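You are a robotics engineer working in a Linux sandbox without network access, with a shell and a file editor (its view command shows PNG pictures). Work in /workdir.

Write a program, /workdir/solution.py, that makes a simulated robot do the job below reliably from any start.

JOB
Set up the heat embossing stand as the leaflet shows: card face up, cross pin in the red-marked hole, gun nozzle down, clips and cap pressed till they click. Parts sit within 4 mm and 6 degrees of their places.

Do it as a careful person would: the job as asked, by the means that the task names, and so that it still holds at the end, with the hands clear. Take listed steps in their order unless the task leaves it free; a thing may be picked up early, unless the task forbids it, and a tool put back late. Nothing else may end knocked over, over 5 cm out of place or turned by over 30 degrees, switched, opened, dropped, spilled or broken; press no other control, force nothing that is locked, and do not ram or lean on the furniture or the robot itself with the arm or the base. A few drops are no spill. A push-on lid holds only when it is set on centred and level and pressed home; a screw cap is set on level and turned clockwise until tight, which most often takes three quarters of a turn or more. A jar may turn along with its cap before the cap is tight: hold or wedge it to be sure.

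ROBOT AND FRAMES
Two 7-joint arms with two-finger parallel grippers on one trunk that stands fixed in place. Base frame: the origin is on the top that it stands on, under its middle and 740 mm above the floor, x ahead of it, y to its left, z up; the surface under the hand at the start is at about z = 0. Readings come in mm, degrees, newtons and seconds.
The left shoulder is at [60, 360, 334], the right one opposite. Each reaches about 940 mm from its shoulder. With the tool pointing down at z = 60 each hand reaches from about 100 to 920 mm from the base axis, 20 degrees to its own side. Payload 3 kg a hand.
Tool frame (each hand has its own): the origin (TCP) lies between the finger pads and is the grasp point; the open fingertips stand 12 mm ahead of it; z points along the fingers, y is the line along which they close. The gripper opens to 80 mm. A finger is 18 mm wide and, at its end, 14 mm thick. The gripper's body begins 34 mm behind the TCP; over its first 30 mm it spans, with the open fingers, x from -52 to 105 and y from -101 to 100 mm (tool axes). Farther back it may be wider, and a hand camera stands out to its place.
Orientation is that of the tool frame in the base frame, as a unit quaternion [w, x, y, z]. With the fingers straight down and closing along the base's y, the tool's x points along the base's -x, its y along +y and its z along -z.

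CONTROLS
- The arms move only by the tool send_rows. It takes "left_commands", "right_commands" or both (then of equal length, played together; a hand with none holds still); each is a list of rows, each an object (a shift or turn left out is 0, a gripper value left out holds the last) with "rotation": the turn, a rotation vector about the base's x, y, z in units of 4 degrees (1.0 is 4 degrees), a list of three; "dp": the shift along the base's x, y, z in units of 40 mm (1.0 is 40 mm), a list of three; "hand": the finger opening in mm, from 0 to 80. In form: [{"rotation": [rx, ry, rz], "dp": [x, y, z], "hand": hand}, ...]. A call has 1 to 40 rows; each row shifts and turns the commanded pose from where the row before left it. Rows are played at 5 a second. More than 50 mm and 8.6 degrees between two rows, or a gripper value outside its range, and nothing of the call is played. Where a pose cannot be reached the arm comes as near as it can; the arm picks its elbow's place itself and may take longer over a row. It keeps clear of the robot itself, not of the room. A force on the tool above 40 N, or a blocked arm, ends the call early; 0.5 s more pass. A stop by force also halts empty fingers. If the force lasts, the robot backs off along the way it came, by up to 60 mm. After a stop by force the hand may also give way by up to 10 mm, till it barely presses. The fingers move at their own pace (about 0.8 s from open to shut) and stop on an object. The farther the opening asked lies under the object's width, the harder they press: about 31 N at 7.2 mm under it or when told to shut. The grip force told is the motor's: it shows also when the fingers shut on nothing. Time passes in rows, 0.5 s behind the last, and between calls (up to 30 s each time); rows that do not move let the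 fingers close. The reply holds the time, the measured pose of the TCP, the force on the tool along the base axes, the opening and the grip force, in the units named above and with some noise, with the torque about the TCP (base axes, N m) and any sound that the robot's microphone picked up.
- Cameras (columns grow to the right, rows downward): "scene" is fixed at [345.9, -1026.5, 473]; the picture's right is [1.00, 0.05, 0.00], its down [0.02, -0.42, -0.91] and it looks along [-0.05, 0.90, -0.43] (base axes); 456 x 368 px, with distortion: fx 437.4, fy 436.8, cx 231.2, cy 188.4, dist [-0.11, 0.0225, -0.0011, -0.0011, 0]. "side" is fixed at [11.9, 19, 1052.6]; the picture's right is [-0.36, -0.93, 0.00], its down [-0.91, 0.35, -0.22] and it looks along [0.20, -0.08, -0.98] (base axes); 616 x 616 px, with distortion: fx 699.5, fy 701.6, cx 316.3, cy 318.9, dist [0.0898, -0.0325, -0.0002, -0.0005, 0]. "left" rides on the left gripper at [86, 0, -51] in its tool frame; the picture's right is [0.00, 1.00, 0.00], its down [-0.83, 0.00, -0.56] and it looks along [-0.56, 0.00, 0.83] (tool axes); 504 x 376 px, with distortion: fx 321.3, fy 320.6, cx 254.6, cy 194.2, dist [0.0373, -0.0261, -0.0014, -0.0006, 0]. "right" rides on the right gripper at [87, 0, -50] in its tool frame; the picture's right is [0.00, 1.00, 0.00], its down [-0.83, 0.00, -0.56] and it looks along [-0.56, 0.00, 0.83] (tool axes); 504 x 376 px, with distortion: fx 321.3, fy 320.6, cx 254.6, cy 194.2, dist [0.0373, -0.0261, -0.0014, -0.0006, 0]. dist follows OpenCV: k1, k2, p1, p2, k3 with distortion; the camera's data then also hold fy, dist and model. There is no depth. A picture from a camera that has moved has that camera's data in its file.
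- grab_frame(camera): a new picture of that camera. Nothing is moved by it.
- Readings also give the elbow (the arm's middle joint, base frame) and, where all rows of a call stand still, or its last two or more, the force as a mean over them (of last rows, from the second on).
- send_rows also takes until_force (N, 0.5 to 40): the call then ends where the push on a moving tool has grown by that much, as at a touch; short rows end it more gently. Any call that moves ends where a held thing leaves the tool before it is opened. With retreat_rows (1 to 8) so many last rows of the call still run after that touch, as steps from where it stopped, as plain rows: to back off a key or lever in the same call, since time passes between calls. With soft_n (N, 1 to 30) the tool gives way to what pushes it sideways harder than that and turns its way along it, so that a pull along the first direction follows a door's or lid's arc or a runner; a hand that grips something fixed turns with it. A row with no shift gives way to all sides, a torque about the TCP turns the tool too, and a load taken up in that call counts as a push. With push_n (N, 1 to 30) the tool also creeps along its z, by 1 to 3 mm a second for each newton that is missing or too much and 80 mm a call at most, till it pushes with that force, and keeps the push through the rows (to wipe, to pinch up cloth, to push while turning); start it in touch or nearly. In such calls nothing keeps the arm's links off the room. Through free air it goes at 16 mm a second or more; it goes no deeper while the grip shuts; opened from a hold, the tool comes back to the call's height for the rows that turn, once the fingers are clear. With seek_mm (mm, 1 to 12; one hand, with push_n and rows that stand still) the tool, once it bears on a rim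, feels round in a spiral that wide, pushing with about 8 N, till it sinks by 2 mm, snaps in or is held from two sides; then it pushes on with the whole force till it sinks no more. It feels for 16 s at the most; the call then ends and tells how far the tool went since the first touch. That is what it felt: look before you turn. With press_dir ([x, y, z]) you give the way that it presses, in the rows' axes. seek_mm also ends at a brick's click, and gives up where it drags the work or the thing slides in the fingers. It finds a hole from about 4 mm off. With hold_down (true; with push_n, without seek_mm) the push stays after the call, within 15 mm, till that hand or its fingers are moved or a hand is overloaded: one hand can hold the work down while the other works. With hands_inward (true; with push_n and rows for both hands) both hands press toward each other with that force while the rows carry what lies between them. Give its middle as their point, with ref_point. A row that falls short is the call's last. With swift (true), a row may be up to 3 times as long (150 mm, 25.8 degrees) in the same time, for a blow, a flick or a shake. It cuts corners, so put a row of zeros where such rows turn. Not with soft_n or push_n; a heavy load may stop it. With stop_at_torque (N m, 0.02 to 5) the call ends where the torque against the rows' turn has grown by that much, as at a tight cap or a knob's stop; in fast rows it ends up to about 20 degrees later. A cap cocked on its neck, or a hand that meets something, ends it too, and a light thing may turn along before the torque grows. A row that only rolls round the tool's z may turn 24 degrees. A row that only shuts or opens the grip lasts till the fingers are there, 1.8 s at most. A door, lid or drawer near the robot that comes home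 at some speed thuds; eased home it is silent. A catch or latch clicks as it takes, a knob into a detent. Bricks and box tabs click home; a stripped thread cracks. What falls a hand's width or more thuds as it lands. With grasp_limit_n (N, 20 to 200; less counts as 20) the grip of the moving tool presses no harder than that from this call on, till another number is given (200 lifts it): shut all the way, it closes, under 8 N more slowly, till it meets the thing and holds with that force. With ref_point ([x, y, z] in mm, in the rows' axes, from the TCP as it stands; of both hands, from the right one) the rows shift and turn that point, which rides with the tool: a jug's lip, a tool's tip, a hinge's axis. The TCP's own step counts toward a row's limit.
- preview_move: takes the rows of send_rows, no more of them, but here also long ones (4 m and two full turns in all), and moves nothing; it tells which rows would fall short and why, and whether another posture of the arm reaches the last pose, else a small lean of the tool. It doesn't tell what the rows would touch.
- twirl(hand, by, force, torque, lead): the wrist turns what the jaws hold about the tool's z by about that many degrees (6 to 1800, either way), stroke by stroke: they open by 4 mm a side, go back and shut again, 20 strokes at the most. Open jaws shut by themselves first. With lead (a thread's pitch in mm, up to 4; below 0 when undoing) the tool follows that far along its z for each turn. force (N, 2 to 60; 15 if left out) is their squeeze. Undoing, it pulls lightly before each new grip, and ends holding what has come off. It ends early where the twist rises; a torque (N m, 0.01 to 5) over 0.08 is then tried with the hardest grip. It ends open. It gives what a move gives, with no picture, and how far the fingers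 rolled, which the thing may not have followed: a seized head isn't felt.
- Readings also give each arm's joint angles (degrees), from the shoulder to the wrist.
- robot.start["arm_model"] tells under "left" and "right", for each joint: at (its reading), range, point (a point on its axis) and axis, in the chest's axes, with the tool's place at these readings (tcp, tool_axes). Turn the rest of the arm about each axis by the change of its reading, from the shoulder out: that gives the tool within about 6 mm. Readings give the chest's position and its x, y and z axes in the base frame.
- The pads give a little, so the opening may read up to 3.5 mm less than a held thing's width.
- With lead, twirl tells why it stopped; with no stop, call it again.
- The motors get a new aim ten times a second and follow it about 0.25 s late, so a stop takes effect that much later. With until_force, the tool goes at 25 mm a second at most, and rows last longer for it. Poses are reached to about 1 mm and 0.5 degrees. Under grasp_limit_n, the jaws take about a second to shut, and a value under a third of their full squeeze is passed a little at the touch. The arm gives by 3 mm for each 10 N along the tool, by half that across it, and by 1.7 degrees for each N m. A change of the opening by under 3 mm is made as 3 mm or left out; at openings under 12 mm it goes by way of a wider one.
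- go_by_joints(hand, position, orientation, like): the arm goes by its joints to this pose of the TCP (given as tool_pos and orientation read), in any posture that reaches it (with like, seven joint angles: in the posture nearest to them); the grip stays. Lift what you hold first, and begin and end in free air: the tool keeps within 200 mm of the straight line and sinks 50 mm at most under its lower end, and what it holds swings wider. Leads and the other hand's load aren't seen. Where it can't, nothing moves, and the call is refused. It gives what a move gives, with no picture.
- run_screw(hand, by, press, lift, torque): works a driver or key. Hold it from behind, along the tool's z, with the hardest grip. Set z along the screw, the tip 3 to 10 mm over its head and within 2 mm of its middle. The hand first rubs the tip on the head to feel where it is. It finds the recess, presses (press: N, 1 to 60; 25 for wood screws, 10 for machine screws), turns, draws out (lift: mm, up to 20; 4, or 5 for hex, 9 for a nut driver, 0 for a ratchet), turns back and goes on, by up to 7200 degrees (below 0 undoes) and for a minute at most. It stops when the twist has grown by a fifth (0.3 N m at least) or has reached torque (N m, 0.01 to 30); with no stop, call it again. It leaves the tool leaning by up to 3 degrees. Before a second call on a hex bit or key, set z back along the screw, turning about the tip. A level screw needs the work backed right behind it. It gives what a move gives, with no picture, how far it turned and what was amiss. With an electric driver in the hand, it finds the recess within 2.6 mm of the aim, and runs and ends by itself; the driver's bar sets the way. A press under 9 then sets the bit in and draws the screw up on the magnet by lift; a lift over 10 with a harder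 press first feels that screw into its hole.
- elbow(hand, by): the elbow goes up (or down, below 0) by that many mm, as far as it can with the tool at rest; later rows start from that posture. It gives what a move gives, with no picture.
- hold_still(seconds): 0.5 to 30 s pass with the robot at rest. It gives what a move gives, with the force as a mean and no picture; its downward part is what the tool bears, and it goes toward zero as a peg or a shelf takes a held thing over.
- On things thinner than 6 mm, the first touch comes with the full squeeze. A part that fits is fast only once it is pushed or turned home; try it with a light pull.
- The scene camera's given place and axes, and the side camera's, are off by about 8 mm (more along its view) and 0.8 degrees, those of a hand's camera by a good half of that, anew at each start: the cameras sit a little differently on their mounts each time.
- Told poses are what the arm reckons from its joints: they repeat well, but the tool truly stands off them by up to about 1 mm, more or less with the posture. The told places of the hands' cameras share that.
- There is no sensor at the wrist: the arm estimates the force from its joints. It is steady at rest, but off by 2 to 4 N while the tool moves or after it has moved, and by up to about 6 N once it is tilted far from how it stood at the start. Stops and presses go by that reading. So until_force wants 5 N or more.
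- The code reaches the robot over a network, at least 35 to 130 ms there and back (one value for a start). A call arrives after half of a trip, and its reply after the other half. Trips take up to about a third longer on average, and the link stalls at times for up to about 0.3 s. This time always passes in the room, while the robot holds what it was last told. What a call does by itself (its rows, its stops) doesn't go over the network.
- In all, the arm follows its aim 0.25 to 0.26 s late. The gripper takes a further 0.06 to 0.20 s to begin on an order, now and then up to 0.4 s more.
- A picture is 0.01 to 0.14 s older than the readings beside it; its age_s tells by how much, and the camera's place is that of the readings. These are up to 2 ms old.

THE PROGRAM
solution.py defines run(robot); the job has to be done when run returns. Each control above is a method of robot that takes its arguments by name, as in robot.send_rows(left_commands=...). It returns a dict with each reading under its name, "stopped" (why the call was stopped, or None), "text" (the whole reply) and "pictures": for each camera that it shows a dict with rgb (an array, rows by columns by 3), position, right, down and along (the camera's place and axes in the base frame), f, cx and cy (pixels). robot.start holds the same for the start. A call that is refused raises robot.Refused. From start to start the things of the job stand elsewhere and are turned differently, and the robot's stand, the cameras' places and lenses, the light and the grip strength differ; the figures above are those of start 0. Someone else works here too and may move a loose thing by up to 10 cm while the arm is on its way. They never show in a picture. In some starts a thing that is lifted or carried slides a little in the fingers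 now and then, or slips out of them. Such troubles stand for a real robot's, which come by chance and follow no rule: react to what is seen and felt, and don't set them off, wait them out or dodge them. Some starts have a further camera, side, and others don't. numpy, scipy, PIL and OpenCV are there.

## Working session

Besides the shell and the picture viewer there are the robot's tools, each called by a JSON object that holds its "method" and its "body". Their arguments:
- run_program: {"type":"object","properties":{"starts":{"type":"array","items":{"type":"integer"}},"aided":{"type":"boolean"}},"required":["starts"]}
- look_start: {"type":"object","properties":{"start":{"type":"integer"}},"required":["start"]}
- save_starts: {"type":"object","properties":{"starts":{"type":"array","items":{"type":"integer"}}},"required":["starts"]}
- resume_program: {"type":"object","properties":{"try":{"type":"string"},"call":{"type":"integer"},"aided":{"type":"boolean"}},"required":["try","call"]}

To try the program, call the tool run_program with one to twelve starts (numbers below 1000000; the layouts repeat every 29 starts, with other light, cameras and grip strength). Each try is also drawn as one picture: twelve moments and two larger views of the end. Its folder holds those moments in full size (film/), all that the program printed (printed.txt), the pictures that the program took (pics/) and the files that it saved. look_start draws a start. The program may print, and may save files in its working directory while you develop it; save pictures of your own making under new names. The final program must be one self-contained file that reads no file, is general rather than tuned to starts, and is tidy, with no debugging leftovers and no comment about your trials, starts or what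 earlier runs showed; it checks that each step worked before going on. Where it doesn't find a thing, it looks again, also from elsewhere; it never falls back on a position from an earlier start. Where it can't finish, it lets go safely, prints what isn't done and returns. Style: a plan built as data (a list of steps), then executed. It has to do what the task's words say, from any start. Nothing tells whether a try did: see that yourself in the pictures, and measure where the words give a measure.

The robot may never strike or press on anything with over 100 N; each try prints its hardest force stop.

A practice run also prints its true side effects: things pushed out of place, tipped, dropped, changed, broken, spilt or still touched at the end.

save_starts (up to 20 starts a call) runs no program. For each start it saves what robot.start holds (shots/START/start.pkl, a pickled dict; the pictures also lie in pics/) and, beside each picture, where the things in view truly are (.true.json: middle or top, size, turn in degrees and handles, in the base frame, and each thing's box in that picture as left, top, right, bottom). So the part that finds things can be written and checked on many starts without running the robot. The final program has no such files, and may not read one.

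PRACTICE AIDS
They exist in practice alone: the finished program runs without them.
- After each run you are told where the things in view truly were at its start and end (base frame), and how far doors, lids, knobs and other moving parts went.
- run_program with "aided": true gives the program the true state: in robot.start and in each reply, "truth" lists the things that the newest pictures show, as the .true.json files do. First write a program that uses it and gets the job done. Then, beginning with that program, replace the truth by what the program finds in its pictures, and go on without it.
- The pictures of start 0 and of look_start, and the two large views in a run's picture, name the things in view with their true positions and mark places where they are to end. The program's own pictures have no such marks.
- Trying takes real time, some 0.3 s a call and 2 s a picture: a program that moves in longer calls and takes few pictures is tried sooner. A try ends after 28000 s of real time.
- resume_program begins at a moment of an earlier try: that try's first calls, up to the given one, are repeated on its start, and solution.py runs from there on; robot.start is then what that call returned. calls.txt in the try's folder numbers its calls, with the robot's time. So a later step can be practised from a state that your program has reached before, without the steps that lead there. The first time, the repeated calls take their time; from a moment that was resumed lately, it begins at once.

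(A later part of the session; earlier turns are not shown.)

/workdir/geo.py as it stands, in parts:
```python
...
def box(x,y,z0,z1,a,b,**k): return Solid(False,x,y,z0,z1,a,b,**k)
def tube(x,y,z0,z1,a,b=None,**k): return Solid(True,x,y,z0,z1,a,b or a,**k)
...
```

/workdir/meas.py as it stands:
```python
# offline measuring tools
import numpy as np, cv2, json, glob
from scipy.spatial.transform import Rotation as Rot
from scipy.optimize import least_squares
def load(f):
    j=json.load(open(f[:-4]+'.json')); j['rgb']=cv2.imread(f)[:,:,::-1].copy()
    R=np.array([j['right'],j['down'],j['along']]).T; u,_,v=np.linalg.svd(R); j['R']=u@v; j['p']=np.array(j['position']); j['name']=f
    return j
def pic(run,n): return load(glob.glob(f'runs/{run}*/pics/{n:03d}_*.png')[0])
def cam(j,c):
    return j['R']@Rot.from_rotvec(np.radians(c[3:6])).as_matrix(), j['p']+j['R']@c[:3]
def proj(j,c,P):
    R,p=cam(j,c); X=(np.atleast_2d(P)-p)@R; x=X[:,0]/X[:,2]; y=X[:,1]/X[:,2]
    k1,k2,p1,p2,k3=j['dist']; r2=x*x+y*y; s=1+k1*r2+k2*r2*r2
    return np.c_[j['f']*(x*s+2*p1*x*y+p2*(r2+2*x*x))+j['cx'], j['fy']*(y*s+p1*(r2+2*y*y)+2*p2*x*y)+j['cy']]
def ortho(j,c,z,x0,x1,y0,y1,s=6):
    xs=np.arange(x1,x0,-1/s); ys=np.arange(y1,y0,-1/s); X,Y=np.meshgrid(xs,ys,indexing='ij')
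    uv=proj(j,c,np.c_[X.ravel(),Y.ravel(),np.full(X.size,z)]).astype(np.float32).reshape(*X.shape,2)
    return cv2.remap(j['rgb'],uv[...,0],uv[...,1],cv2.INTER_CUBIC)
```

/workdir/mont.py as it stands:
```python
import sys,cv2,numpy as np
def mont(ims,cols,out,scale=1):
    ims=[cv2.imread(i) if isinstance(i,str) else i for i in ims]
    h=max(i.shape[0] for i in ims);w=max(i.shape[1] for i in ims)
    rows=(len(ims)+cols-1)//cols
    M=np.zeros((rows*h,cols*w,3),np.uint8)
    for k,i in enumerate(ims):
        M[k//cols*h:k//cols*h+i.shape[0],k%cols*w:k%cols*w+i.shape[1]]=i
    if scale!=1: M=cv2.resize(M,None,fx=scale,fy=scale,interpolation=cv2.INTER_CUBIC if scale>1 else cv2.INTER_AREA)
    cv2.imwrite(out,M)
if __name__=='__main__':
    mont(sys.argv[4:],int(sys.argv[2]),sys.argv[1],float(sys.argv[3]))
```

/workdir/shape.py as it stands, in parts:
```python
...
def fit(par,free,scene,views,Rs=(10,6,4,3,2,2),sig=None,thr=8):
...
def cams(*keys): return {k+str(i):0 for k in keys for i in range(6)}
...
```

```bash
cd /workdir; head -40 runs/007_start1/printed.txt | cut -c1-900; python3 mont.py v/a.png 3 1.25 $(ls runs/007_start1/pics/*left.png | tail -n +7)
```

```text
{'stopped': None, 'text': 'left hand would fall short: row 1, 2, 3 (row 1: joint 4 at its end (1 is at the shoulder); short by 55.0 mm and 0.0 degrees; no clear posture reaches the last pose from here)', 'left hand would fall short': 'row 1, 2, 3 (row 1: joint 4 at its end (1 is at the shoulder); short by 55.0 mm and 0.0 degrees; no clear posture reaches the last pose from here)', 'truth': [{'name': 'gold powder pot', 'centre': [225.0, -139.0, 28.0], 'size': [34.0, 34.0, 38.0], 'yaw': -62.0, 'tilt': 0, 'foot_top_z': [9.0, 47.0]}, {'name': 'copper powder pot', 'centre': [235.0, -192.0, 28.0], 'size':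 [34.0, 34.0, 38.0], 'yaw': -88.0, 'tilt': 0, 'foot_top_z': [9.0, 47.0]}, {'name': 'silver powder pot', 'centre': [164.0, -110.0, 19.0], 'size': [34.0, 34.0, 38.0], 'yaw': 80.0, 'tilt': 0, 'foot_top_z': [0.0, 38.0]}, {'name': 'white tile', 'centre': [549.0, 155.0, 13.0], 'size': [88.0, 56.0, 8
gap t 5.6 [549.0, 154.2, 230.2] F [0.5, 1.0, 0.5] M [-0.13, 0.23, -0.01] gap 60.0 0.0 ['taken']
gap t 7.9 [549.0, 154.2, 230.2] F [0.5, 0.9, 0.3] M [-0.11, 0.23, 0.0] gap 40.1 0.1 ['taken']
gap t 10.1 [549.0, 154.2, 230.2] F [0.3, 1.1, 0.6] M [-0.15, 0.22, 0.0] gap 19.9 0.0 ['taken']
gap t 12.3 [549.0, 154.2, 230.2] F [0.5, 0.9, 0.6] M [-0.12, 0.23, 0.0] gap 0.0 27.8 ['taken']
gap t 14.9 [549.0, 154.2, 230.1] F [0.4, 0.9, 0.6] M [-0.11, 0.22, 0.0] gap 71.5 0.1 ['taken']
down t 19.1 [549.1, 156.1, 22.3] F [1.7, 0.8, 1.2] M [-0.19, 0.15, 0.05] gap 71.5 0.0 ["left joints allow a turn about the tool's z of: [270.0, -140.0]"]
grip t 20.6 [549.1, 156.1, 22.5] F [1.8, 0.9, 1.2] M [-0.26, 0.14, 0.01] gap 55.4 37.1 ["left joints allow a turn about the tool's z of: [270.0, -140.0]"]
up t 22.4 [548.4, 155.0, 190.3] F [0.7, 0.9, -1.7] M [-0.01, 0.26, -0.02] gap 55.4 37.0 ["left joints allow a turn about the tool's z of: [260.0, -100.0]"]
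   T white tile [401.0, -64.0, 46.0] 90.0 0 [41.0, 50.0]
STOP left stopped in row 8 (left hand): the force on the tool changed by as much as was asked; the commanded pose now lies on the row's line, as far along as the tool got
  off left [402. -65.  30.] [-0.2  0.7 12.2] 0.5
touch t 29.9 [401.8, -64.3, 42.2] F [-0.6, 0.7, 1.6] M [0.17, 0.01, 0.12] gap 55.4 36.2 ["left joints allow a turn about the tool's z of: [210.0, -200.0]", "stopped in row 8 (left hand): the force on the tool changed by as much as was asked; the commanded pose now lies on the row's line, as far along as the tool got"]
   T white tile [402.0, -64.0, 32.0] 89.0 5 [23.0, 40.0]
   T stand base [430.0, -100.0, 31.0] -90.0 0 [9.0, 53.0]
grip card t 40.7 [379.6, 205.3, 28.0] F [0.2, 2.2, -0.1] M [-0.08, 0.1, 0.09] gap 53.0 17.6 ["left joints allow a turn about the tool's z of: [200.0, -230.0]"]
   T powdered card [401.0, -65.0, 47.0] -90.0 0 [46.0, 49.0]
STOP left stopped in row 7 (left hand): the force on the tool changed by as much as was asked; the commanded pose now lies on the row's line, as far along as the tool got
  off left [402. -65.  35.] [ 0.3  0.1 12.4] 0.2
touch t 48.3 [402.3, -64.9, 47.4] F [0.4, 0.2, -0.6] M [0.0, 0.1, 0.1] gap 53.0 18.4 ["left joints allow a turn about the tool's z of: [210.0, -200.0]", "stopped in row 7 (left hand): the force on the tool changed by as much as was asked; the commanded pose now lies on the row's line, as far along as the tool got"]
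   T white tile [403.0, -64.0, 30.0] 89.0 4 [23.0, 37.0]
   T powdered card [402.0, -65.0, 35.0] -90.0 4 [31.0, 40.0]
at clip t 58.4 [305.8, 263.4, 26.4] F [0.8, 1.1, -0.2] M [-0.08, 0.15, 0.11] gap 44.4 0.1 ["left joints allow a turn about the tool's z of: [10.0, -190.0]"]
grip clip t 60.1 [305.8, 263.6, 26.4] F [0.9, 1.2, -0.2] M [-0.09, 0.15, 0.11] gap 16.6 37.0 ["left joints allow a turn about the tool's z of: [10.0, -190.0]"]
   T red clip [184.0, 184.0, 9.0] 178.0 0 [0.0, 18.0]
   T red clip [402.0, -118.0, 62.0] 76.0 0 [53.0, 71.0]
STOP left stopped in row 14 (left hand): the force on the tool changed by as much as was asked; the commanded pose now lies on the row's line, as far along as the tool got
  off left [ 402. -118.   40.] [ 0.  -0.9 18.7] 0.0
touch t 71.0 [402.0, -118.9, 58.7] F [0.9, 1.5, 1.0] M [-0.09, 0.12, 0.06] gap 16.6 36.9 ["left joints allow a turn about the tool's z of: [250.0, 0.0]", "stopped in row 14 (left hand): the force on the tool changed by as much as was asked; the commanded pose now lies on the row's line, as far along as the tool got"]
   T red clip [184.0, 184.0, 9.0] 178.0 0 [0.0, 18.0]
   T red clip [402.0, -119.0, 50.0] 76.0 0 [41.0, 59.0]
push10 t 73.5 [402.0, -118.9, 58.6] F [-1.1, 3.3, 8.1] M [-0.03, 0.16, 0.06] gap 16.6 37.7 ["left joints allow a turn about the tool's z of: [250.0, 0.0]"]
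push15 t 75.7 [402.6, -118.5, 52.8] F [-3.5, 5.0, 16.3] M [0.09, 0.2, 0.16] gap 16.6 37.0 ["left joints allow a turn about the tool's z of: [250.0, 0.0]"]
push20 t 78.0 [402.6, -118.5, 52.8] F [-2.6, 4.5, 20.4] M [0.09, 0.18, 0.15] gap 16.6 37.6 ["left joints allow a turn about the tool's z of: [250.0, 0.0]"]
push30 t 80.2 [402.6, -118.2, 51.0] F [-7.1, 10.3, 29.0] M [0.2, 0.18, 0.19] gap 16.6 37.3 ["left joints allow a turn about the tool's z of: [250.0, 0.0]", 'heard: snap']
   T red clip [184.0, 184.0, 9.0] 178.0 0 [0.0, 18.0]
   T red clip [402.0, -118.0, 44.0] 76.0 0 [34.0, 53.0]
STOP left stopped in row 1 (left hand): the force on the tool changed by as much as was asked; the commanded pose now lies on the row's line, as far along as the tool got
  off left [ 403. -118.   57.] [ 0.   0.1 -6.1] 0.2
pull t 81.3 [402.6, -118.1, 50.9] F [0.1, 1.0, 4.9] M [0.07, 0.16, 0.17] gap 16.6 37.3 ["left joints allow a turn about the tool's z of: [250.0, 0.0]", "stopped in row 1 (left hand): the force on the tool changed by as much as was asked; the commanded pose now lies on the row's line, as far along as the tool got"]
```

View /workdir/v/a.png

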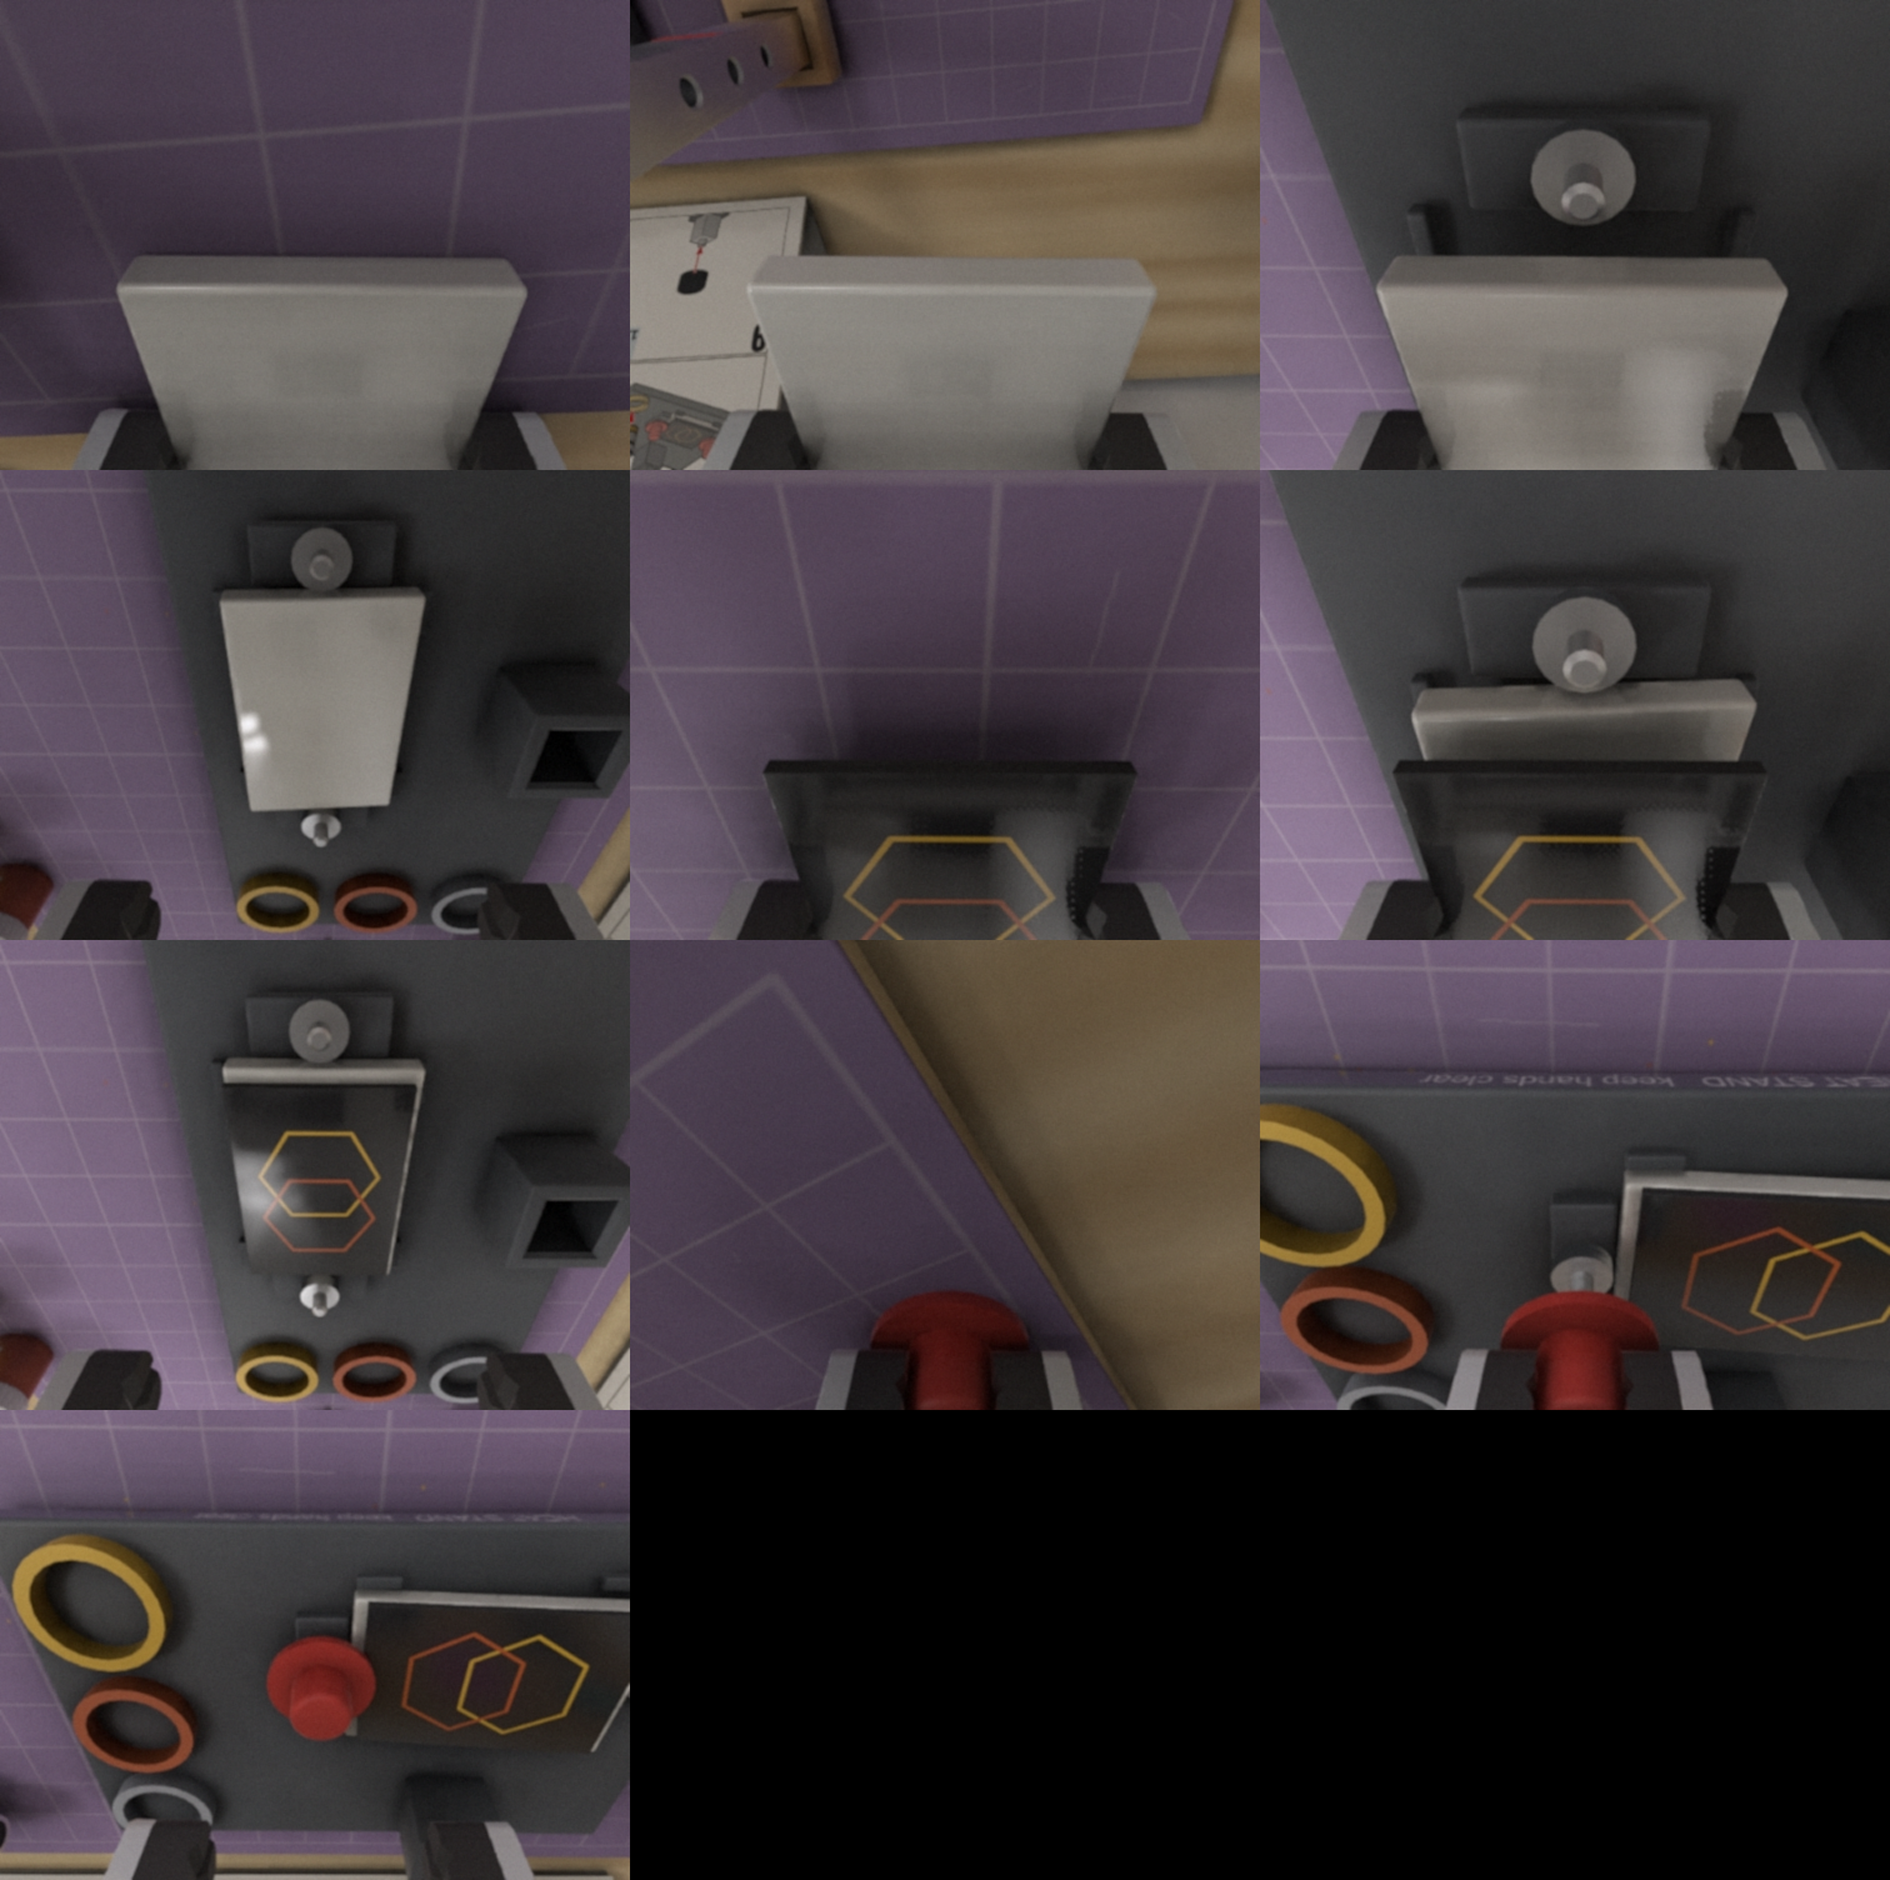

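```bash
cd /workdir; cat > s2.py <<'E'
from shape import *
import pickle
par=pickle.load(open('v/par.pkl','rb'))
par.update(cams('l'))
I=np.eye(3)
def V(ns,k): return [(pic('005',n),k) for n in ns]
def P(p,k): return np.array([p[k+'x'],p[k+'y'],p[k+'z']])
Ry=Rot.from_euler('x',-90,degrees=True).as_matrix()  # local z -> +y
def go(new,free,sc,views,Rs=(8,5,3,2,2)):
    global par
    par.update(new); par,ims=fit(par,free,sc,views,Rs=Rs); return ims
out=[]
# pin
pin=lambda p:[([tube(0,0,0,p['hl'],p['hd'],bevel=p['pb']),tube(0,0,p['hl'],p['s1'],p['shd'],show='s'),tube(0,0,p['s1'],p['s2'],p['shd'],p['tipd'],show='st',n=12)],Ry,P(p,'pin'))]
new=dict(hl=16,hd=18,pb=1.5,s1=52,s2=56,shd=6,tipd=3,pinx=356,piny=-416,pinz=18)
out+=go(new,list(new),pin,V((22,25,27,30,32),'a'))[:3]
gun=lambda p:[([tube(0,0,0,p['g1'],p['gd'],bevel=p['gb'],show='bs'),tube(0,0,p['g1'],p['g2'],p['gd']),tube(0,0,p['g2'],p['g3'],p['nd'],show='ts'),tube(0,0,p['g3'],p['g4'],p['n0'],p['n1'],show='ts')],Ry,P(p,'gun'))]
new=dict(g1=38,g2=143,g3=162,g4=190,gd=46,gb=7,nd=35,n0=30,n1=18,gunx=446,guny=-555,gunz=32)
out+=go(new,list(new),gun,V((32,34,37,39),'a'))[:3]
pot=lambda p:[([tube(0,0,0,p['p1'],p['pb0'],bevel=p['pbv'],show='bs'),tube(0,0,p['p1'],p['p2'],p['lid'],bevel=p['lbv']),tube(0,0,p['p1'],p['p2']+0.01,p['disc'],show='t')],R,P(p,k)) for k,R in (('go',I),('si',Rot.from_euler('zy',[0,p['sit']],degrees=True).as_matrix()))]
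new=dict(p1=28,p2=38,pb0=31,pbv=1.5,lid=34,lbv=1,disc=27,gox=228,goy=-95,goz=9,six=153,siy=-129,siz=16,sit=-88)
out+=go(new,list(new),pot,V((45,47,50),'a'))[:3]
mont(out,3,'v/a.png')
pickle.dump(par,open('v/par2.pkl','wb'))
out=[]
card=lambda p:[([box(0,0,0,3,54,80)],I,P(p,'ca'))]
hold=lambda p:[([box(0,0,0,32,p['so'],p['so'],hole=p['si']),box(-p['ad']/2,0,p['b0'],p['b1'],p['ad']-38,p['bw'],show='tb'),tube(-p['ad'],0,0,p['r1'],p['r_o'],hole=p['r_i'])],I,P(p,'ho'))]
cap=lambda p:[([tube(0,0,0,p['c1'],p['cd'],bevel=p['cb'])],I,P(p,'cp'))]
clip=lambda p:[([tube(0,0,0,p['k1'],p['kd'],bevel=p['kb0']),tube(0,0,p['k1'],p['k2'],p['kk'],bevel=p['kb'],show='ts')],I,P(p,'cl'))]
par.update(cax=330,cay=105,caz=18,so=31,si=21,ad=76,b0=0,b1=14,bw=13,r1=16,r_o=54,r_i=37,hox=365.5,hoy=-5,hoz=9,c1=16,cd=28,cb=2,cpx=203.5,cpy=-10,cpz=9,k1=4,kd=34,kb0=.5,k2=18,kk=18,kb=2,clx=203.5,cly=128,clz=9)
allp=lambda p:card(p)+hold(p)+cap(p)+clip(p)
vs=V((54,57,60,62,65,72,74,77,79,81),'l')
go({},['l0','l1','l2'],allp,vs,Rs=(25,15,10))
go({},list(cams('l')),allp,vs,Rs=(6,4,3))
ims=go({},list(cams('l'))+'so si ad b0 b1 bw r1 r_o r_i hox hoy c1 cd cb cpx cpy k1 kd k2 kk kb clx cly cax cay caz'.split(),allp,vs,Rs=(5,4,3,2))
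mont(ims[:9],3,'v/b.png')
pickle.dump(par,open('v/par2.pkl','wb'))
E
time python3 s2.py
```

```text
n 360 med 0.38
hl=16.71±0.14 hd=18.18±0.12 pb=2.94±0.27 s1=54.46±0.25 s2=56.58±0.11 shd=5.28±0.10 tipd=1.91±0.19 pinx=355.84±0.04 piny=-416.87±0.08 pinz=17.33±0.09
n 456 med 0.253
g1=40.02±0.16 g2=146.20±0.16 g3=164.04±0.16 g4=190.21±0.17 gd=46.22±0.09 gb=7.27±0.44 nd=37.31±0.11 n0=33.52±0.25 n1=19.28±0.23 gunx=445.95±0.05 guny=-555.26±0.15 gunz=31.35±0.06
n 372 med 0.314
p1=26.93±0.17 p2=37.18±0.16 pb0=32.27±0.14 pbv=1.36±0.36 lid=34.34±0.10 lbv=0.78±0.19 disc=27.00±0.09 gox=228.19±0.10 goy=-95.23±0.03 goz=8.59±0.22 six=151.72±0.14 siy=-128.93±0.08 siz=15.69±0.20 sit=-87.75±0.26
n 1620 med 0.996
l0=2.43±0.01 l1=0.59±0.01 l2=-1.49±0.03
n 1523 med 0.638
l0=3.13±0.09 l1=-0.35±0.07 l2=-1.15±0.06 l3=-0.31±0.02 l4=-0.26±0.03 l5=-0.25±0.01
n 1623 med 0.24
l0=1.56±0.12 l1=0.81±0.12 l2=-0.95±0.05 l3=-0.16±0.03 l4=0.05±0.03 l5=-0.20±0.01 so=30.31±0.07 si=20.76±0.08 ad=76.08±0.05 b0=-0.20±0.11 b1=15.92±0.06 bw=13.07±0.12 r1=16.00±0.04 r_o=53.66±0.05 r_i=37.85±0.06 hox=366.28±0.06 hoy=-5.80±0.05 c1=13.80±0.15 cd=26.94±0.10 cb=-0.83±0.23 cpx=204.60±0.07 cpy=-10.91±0.08 k1=2.80±0.09 kd=34.14±0.06 k2=17.75±0.42 kk=18.21±0.09 kb=2.46±0.67 clx=204.71±0.05 cly=127.28±0.07 cax=330.99±0.06 cay=104.01±0.07 caz=17.69±0.06
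real	0m23.683s
user	0m25.257s
sys	0m0.119s
```

View /workdir/v/a.png

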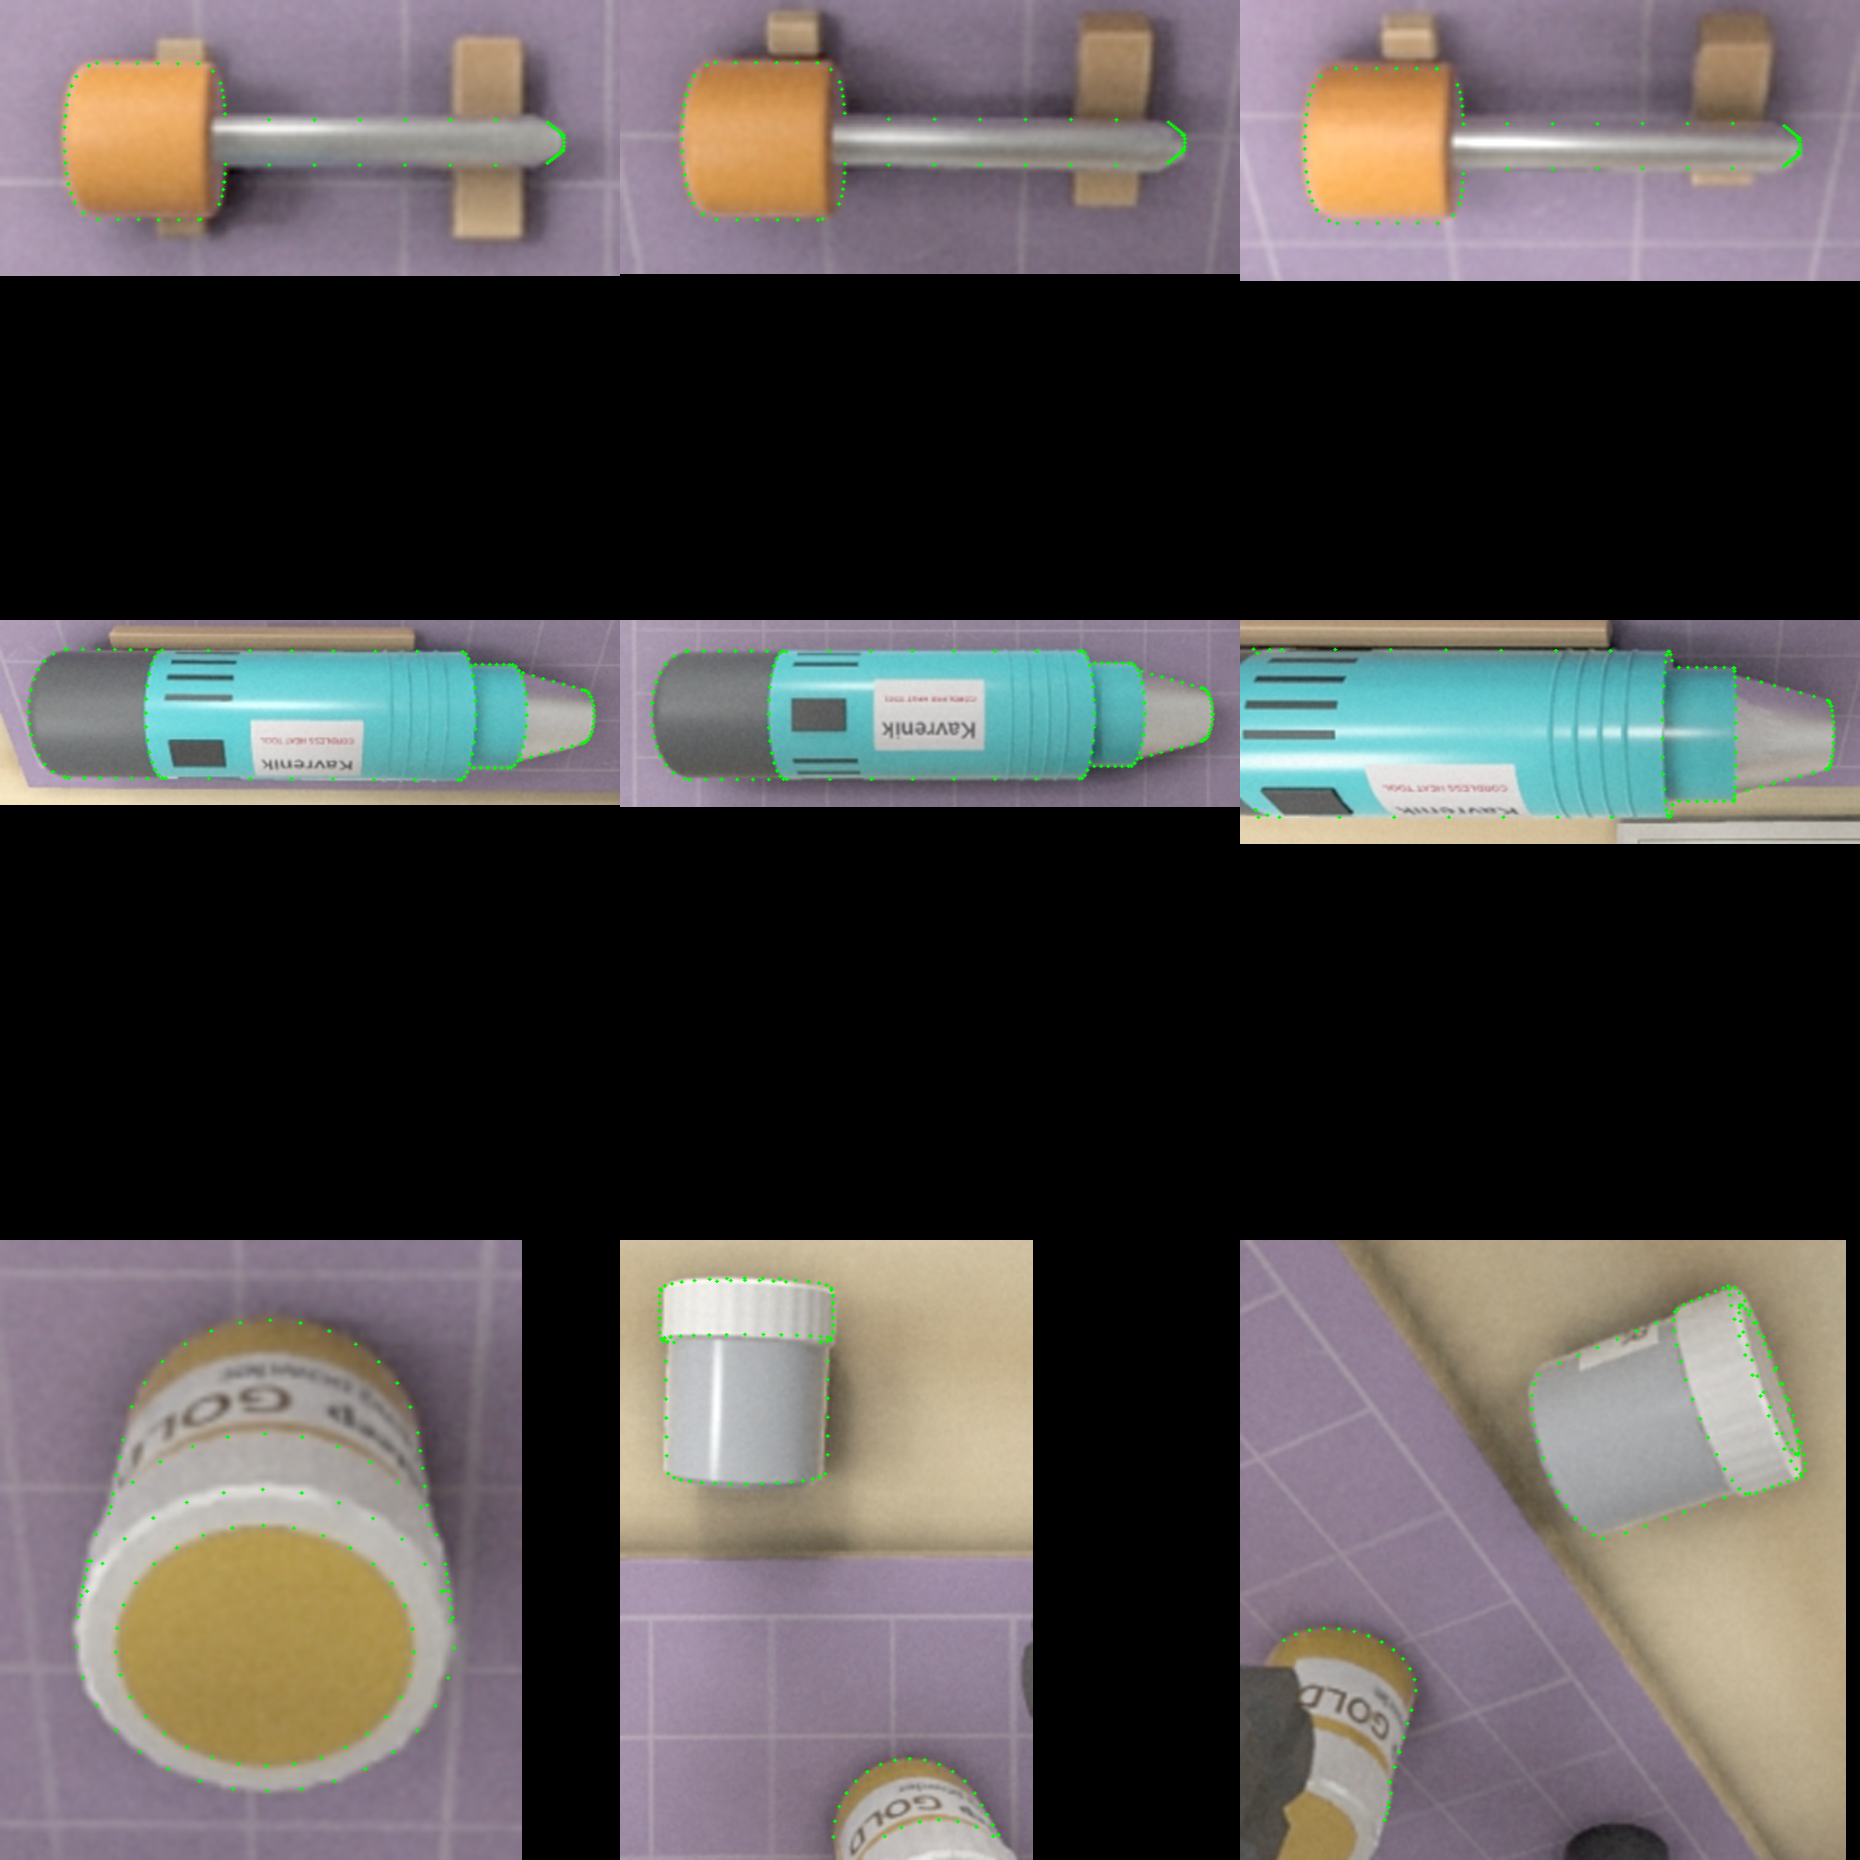

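View /workdir/v/b.png

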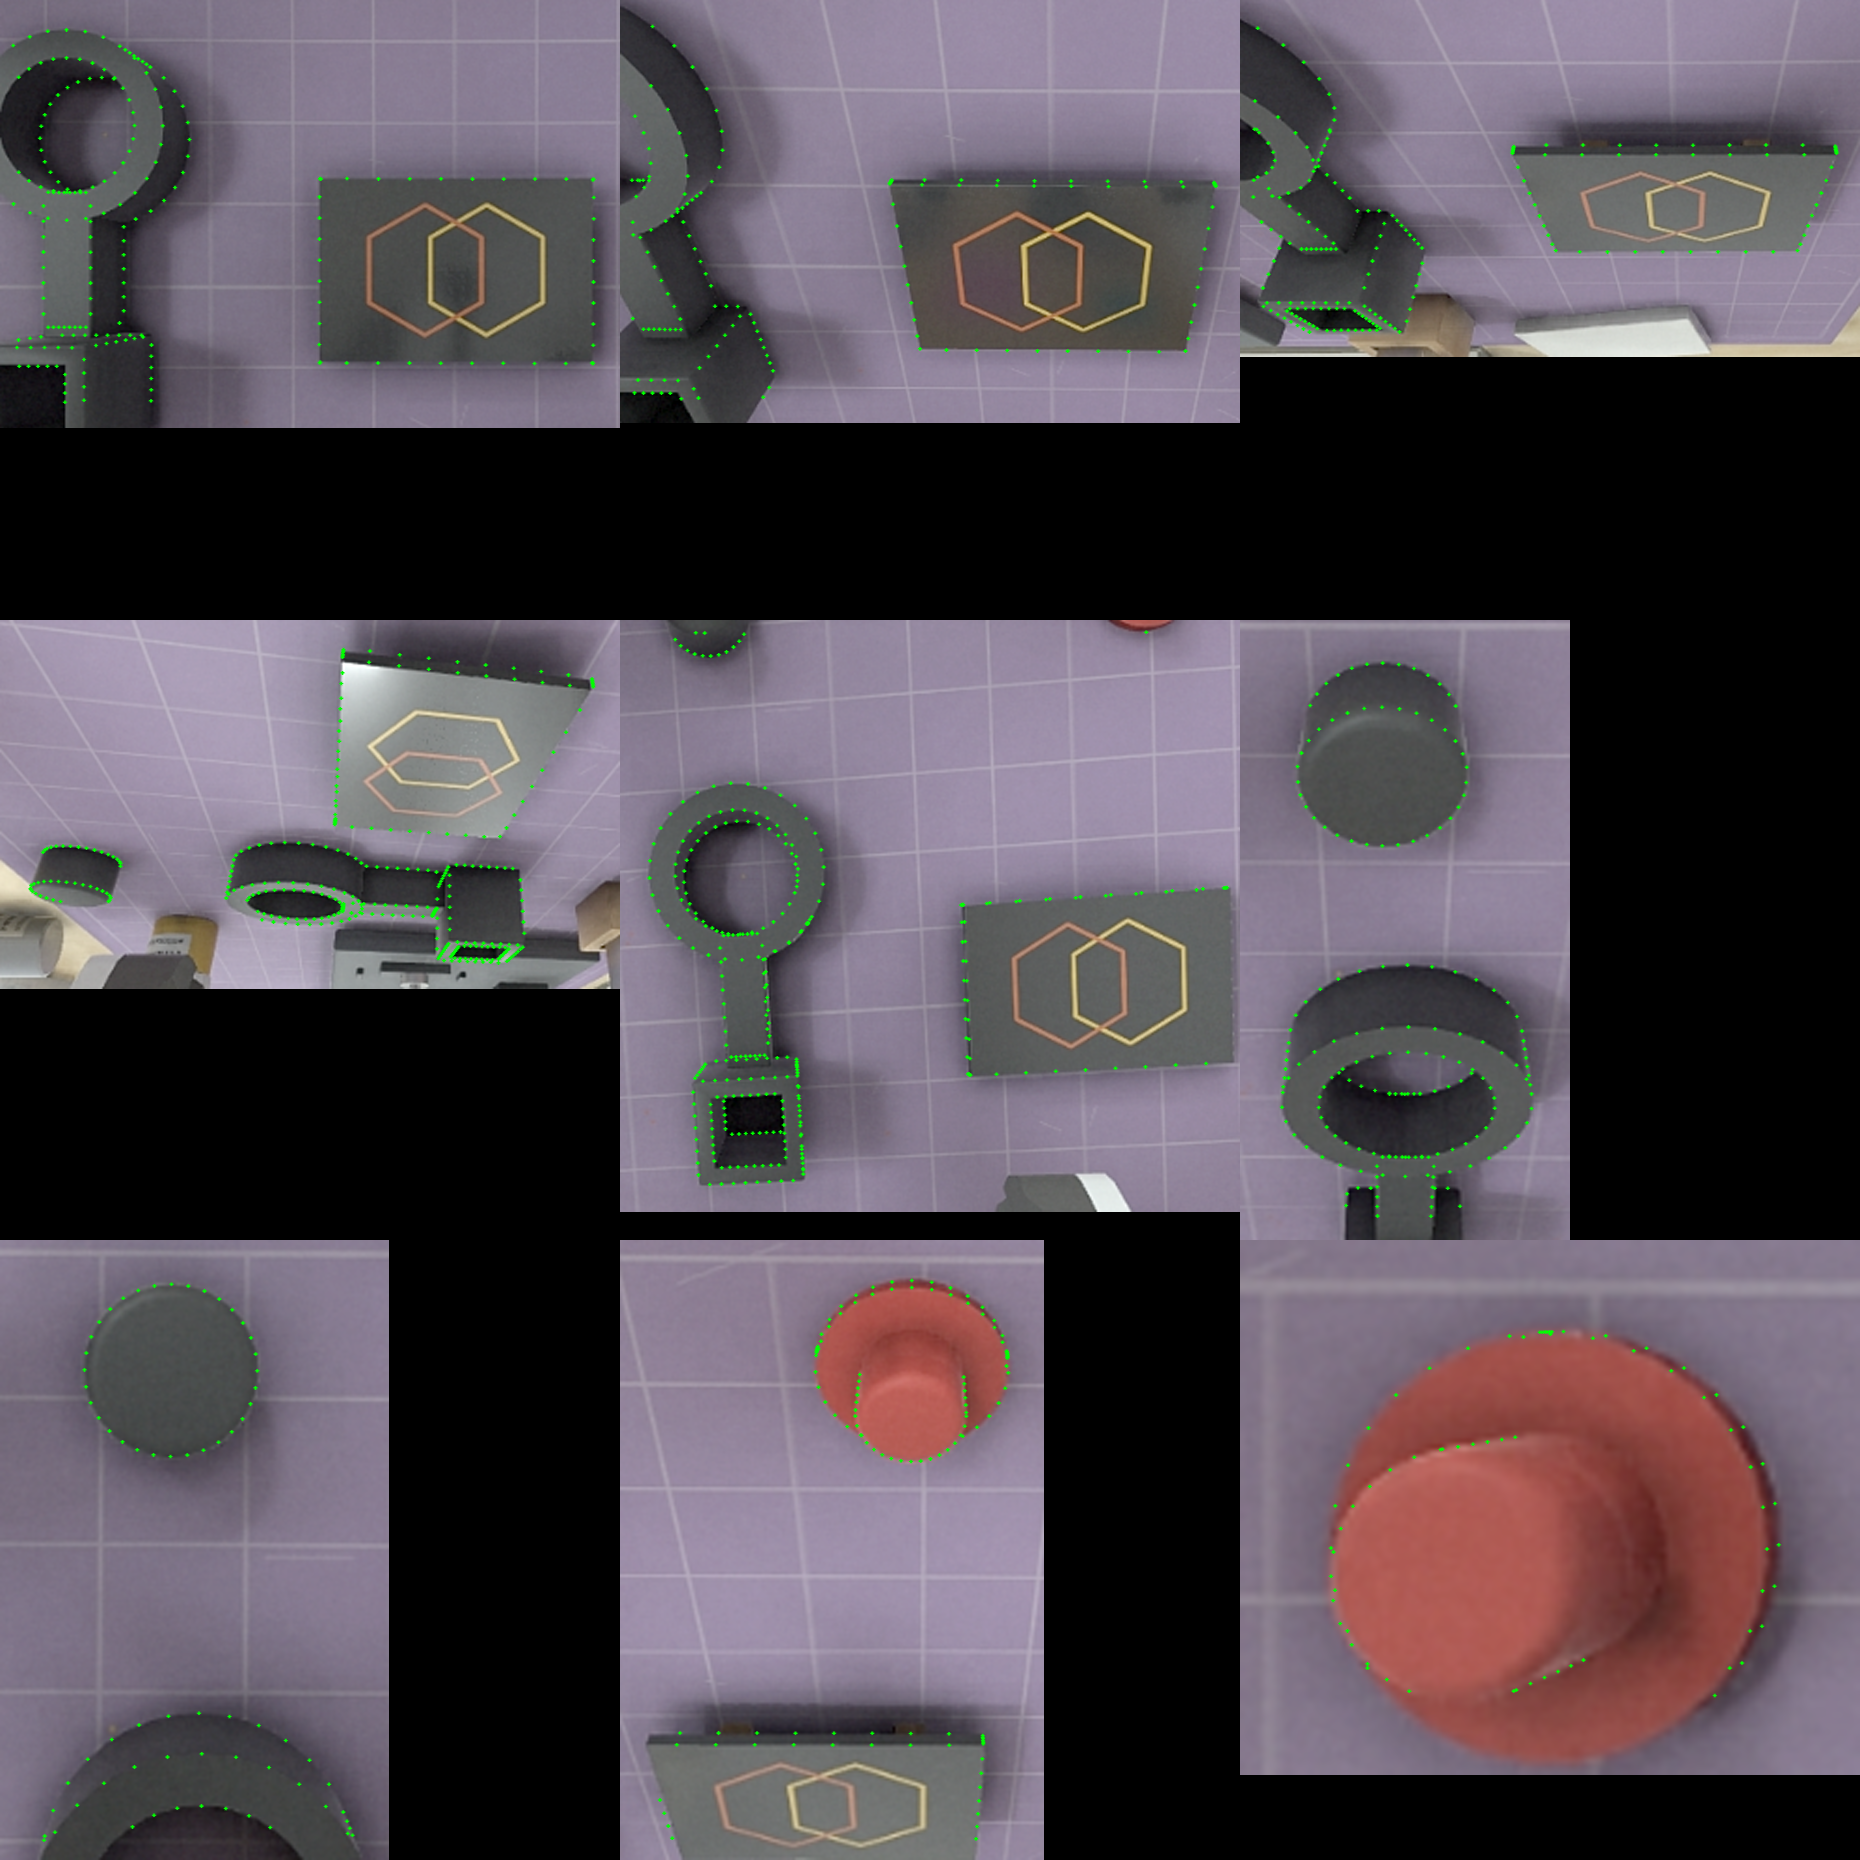

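```bash
cd /workdir; cat > s3.py <<'E'
from shape import *
import pickle
par=pickle.load(open('v/par2.pkl','rb'))
I=np.eye(3)
vs=[(pic('005',n),'l') for n in (85,88,92,94)]
def sc(p):
    R=Rot.from_euler('xyz',[p['ax'],p['ay'],p['az']],degrees=True).as_matrix()
    return [([box(0,0,22,150,20,20,show='ts'),tube(0,0,150,158,p['sd2'],show='ts',n=12)],R,np.array([p['X'],p['Y'],9]))]+[([box(0,0,0,p['wh'],p['wo'],p['wo'],hole=p['wi'])],I,np.array([p['WX'],p['WY'],9]))]
new=dict(ax=0,ay=0,az=0,X=441,Y=-16,sd2=8,wh=22,wo=36,wi=22,WX=441,WY=-16)
par.update(new); par,ims=fit(par,list(new),sc,vs,Rs=(8,5,3,2))
c=np.array([par['l%d'%i] for i in range(6)])
_,R,p=sc(par)[0]
out=[]
for n,face in ((85,'x'),(88,'x'),(92,'y'),(94,'y')):
    j=pic('005',n); S=7
    z,u=np.meshgrid(np.arange(165,0,-1/S),np.arange(-20,20,1/S),indexing='ij')
    P=np.c_[np.full(z.size,-10),-u.ravel(),z.ravel()] if face=='x' else np.c_[-u.ravel(),np.full(z.size,10),z.ravel()]
    uv=proj(j,c,P@R.T+p).astype(np.float32).reshape(*z.shape,2)
    im=cv2.remap(j['rgb'],uv[...,0],uv[...,1],cv2.INTER_CUBIC)[:,:,::-1].copy()
    for k in range(0,165,5): cv2.putText(im,str(k),(0,int((165-k)*S)+4),0,.4,(0,255,255)); cv2.line(im,(30,int((165-k)*S)),(75,int((165-k)*S)),(0,255,255))
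    out.append(im)
mont(out,4,'v/a.png')
E
python3 s3.py
```

```text
n 538 med 0.319
ax=-0.20±0.09 ay=-0.06±0.07 az=-0.10±0.36 X=441.36±0.15 Y=-16.90±0.22 sd2=7.79±0.11 wh=21.84±0.07 wo=37.32±0.07 wi=24.44±0.10 WX=441.58±0.04 WY=-15.99±0.05
```

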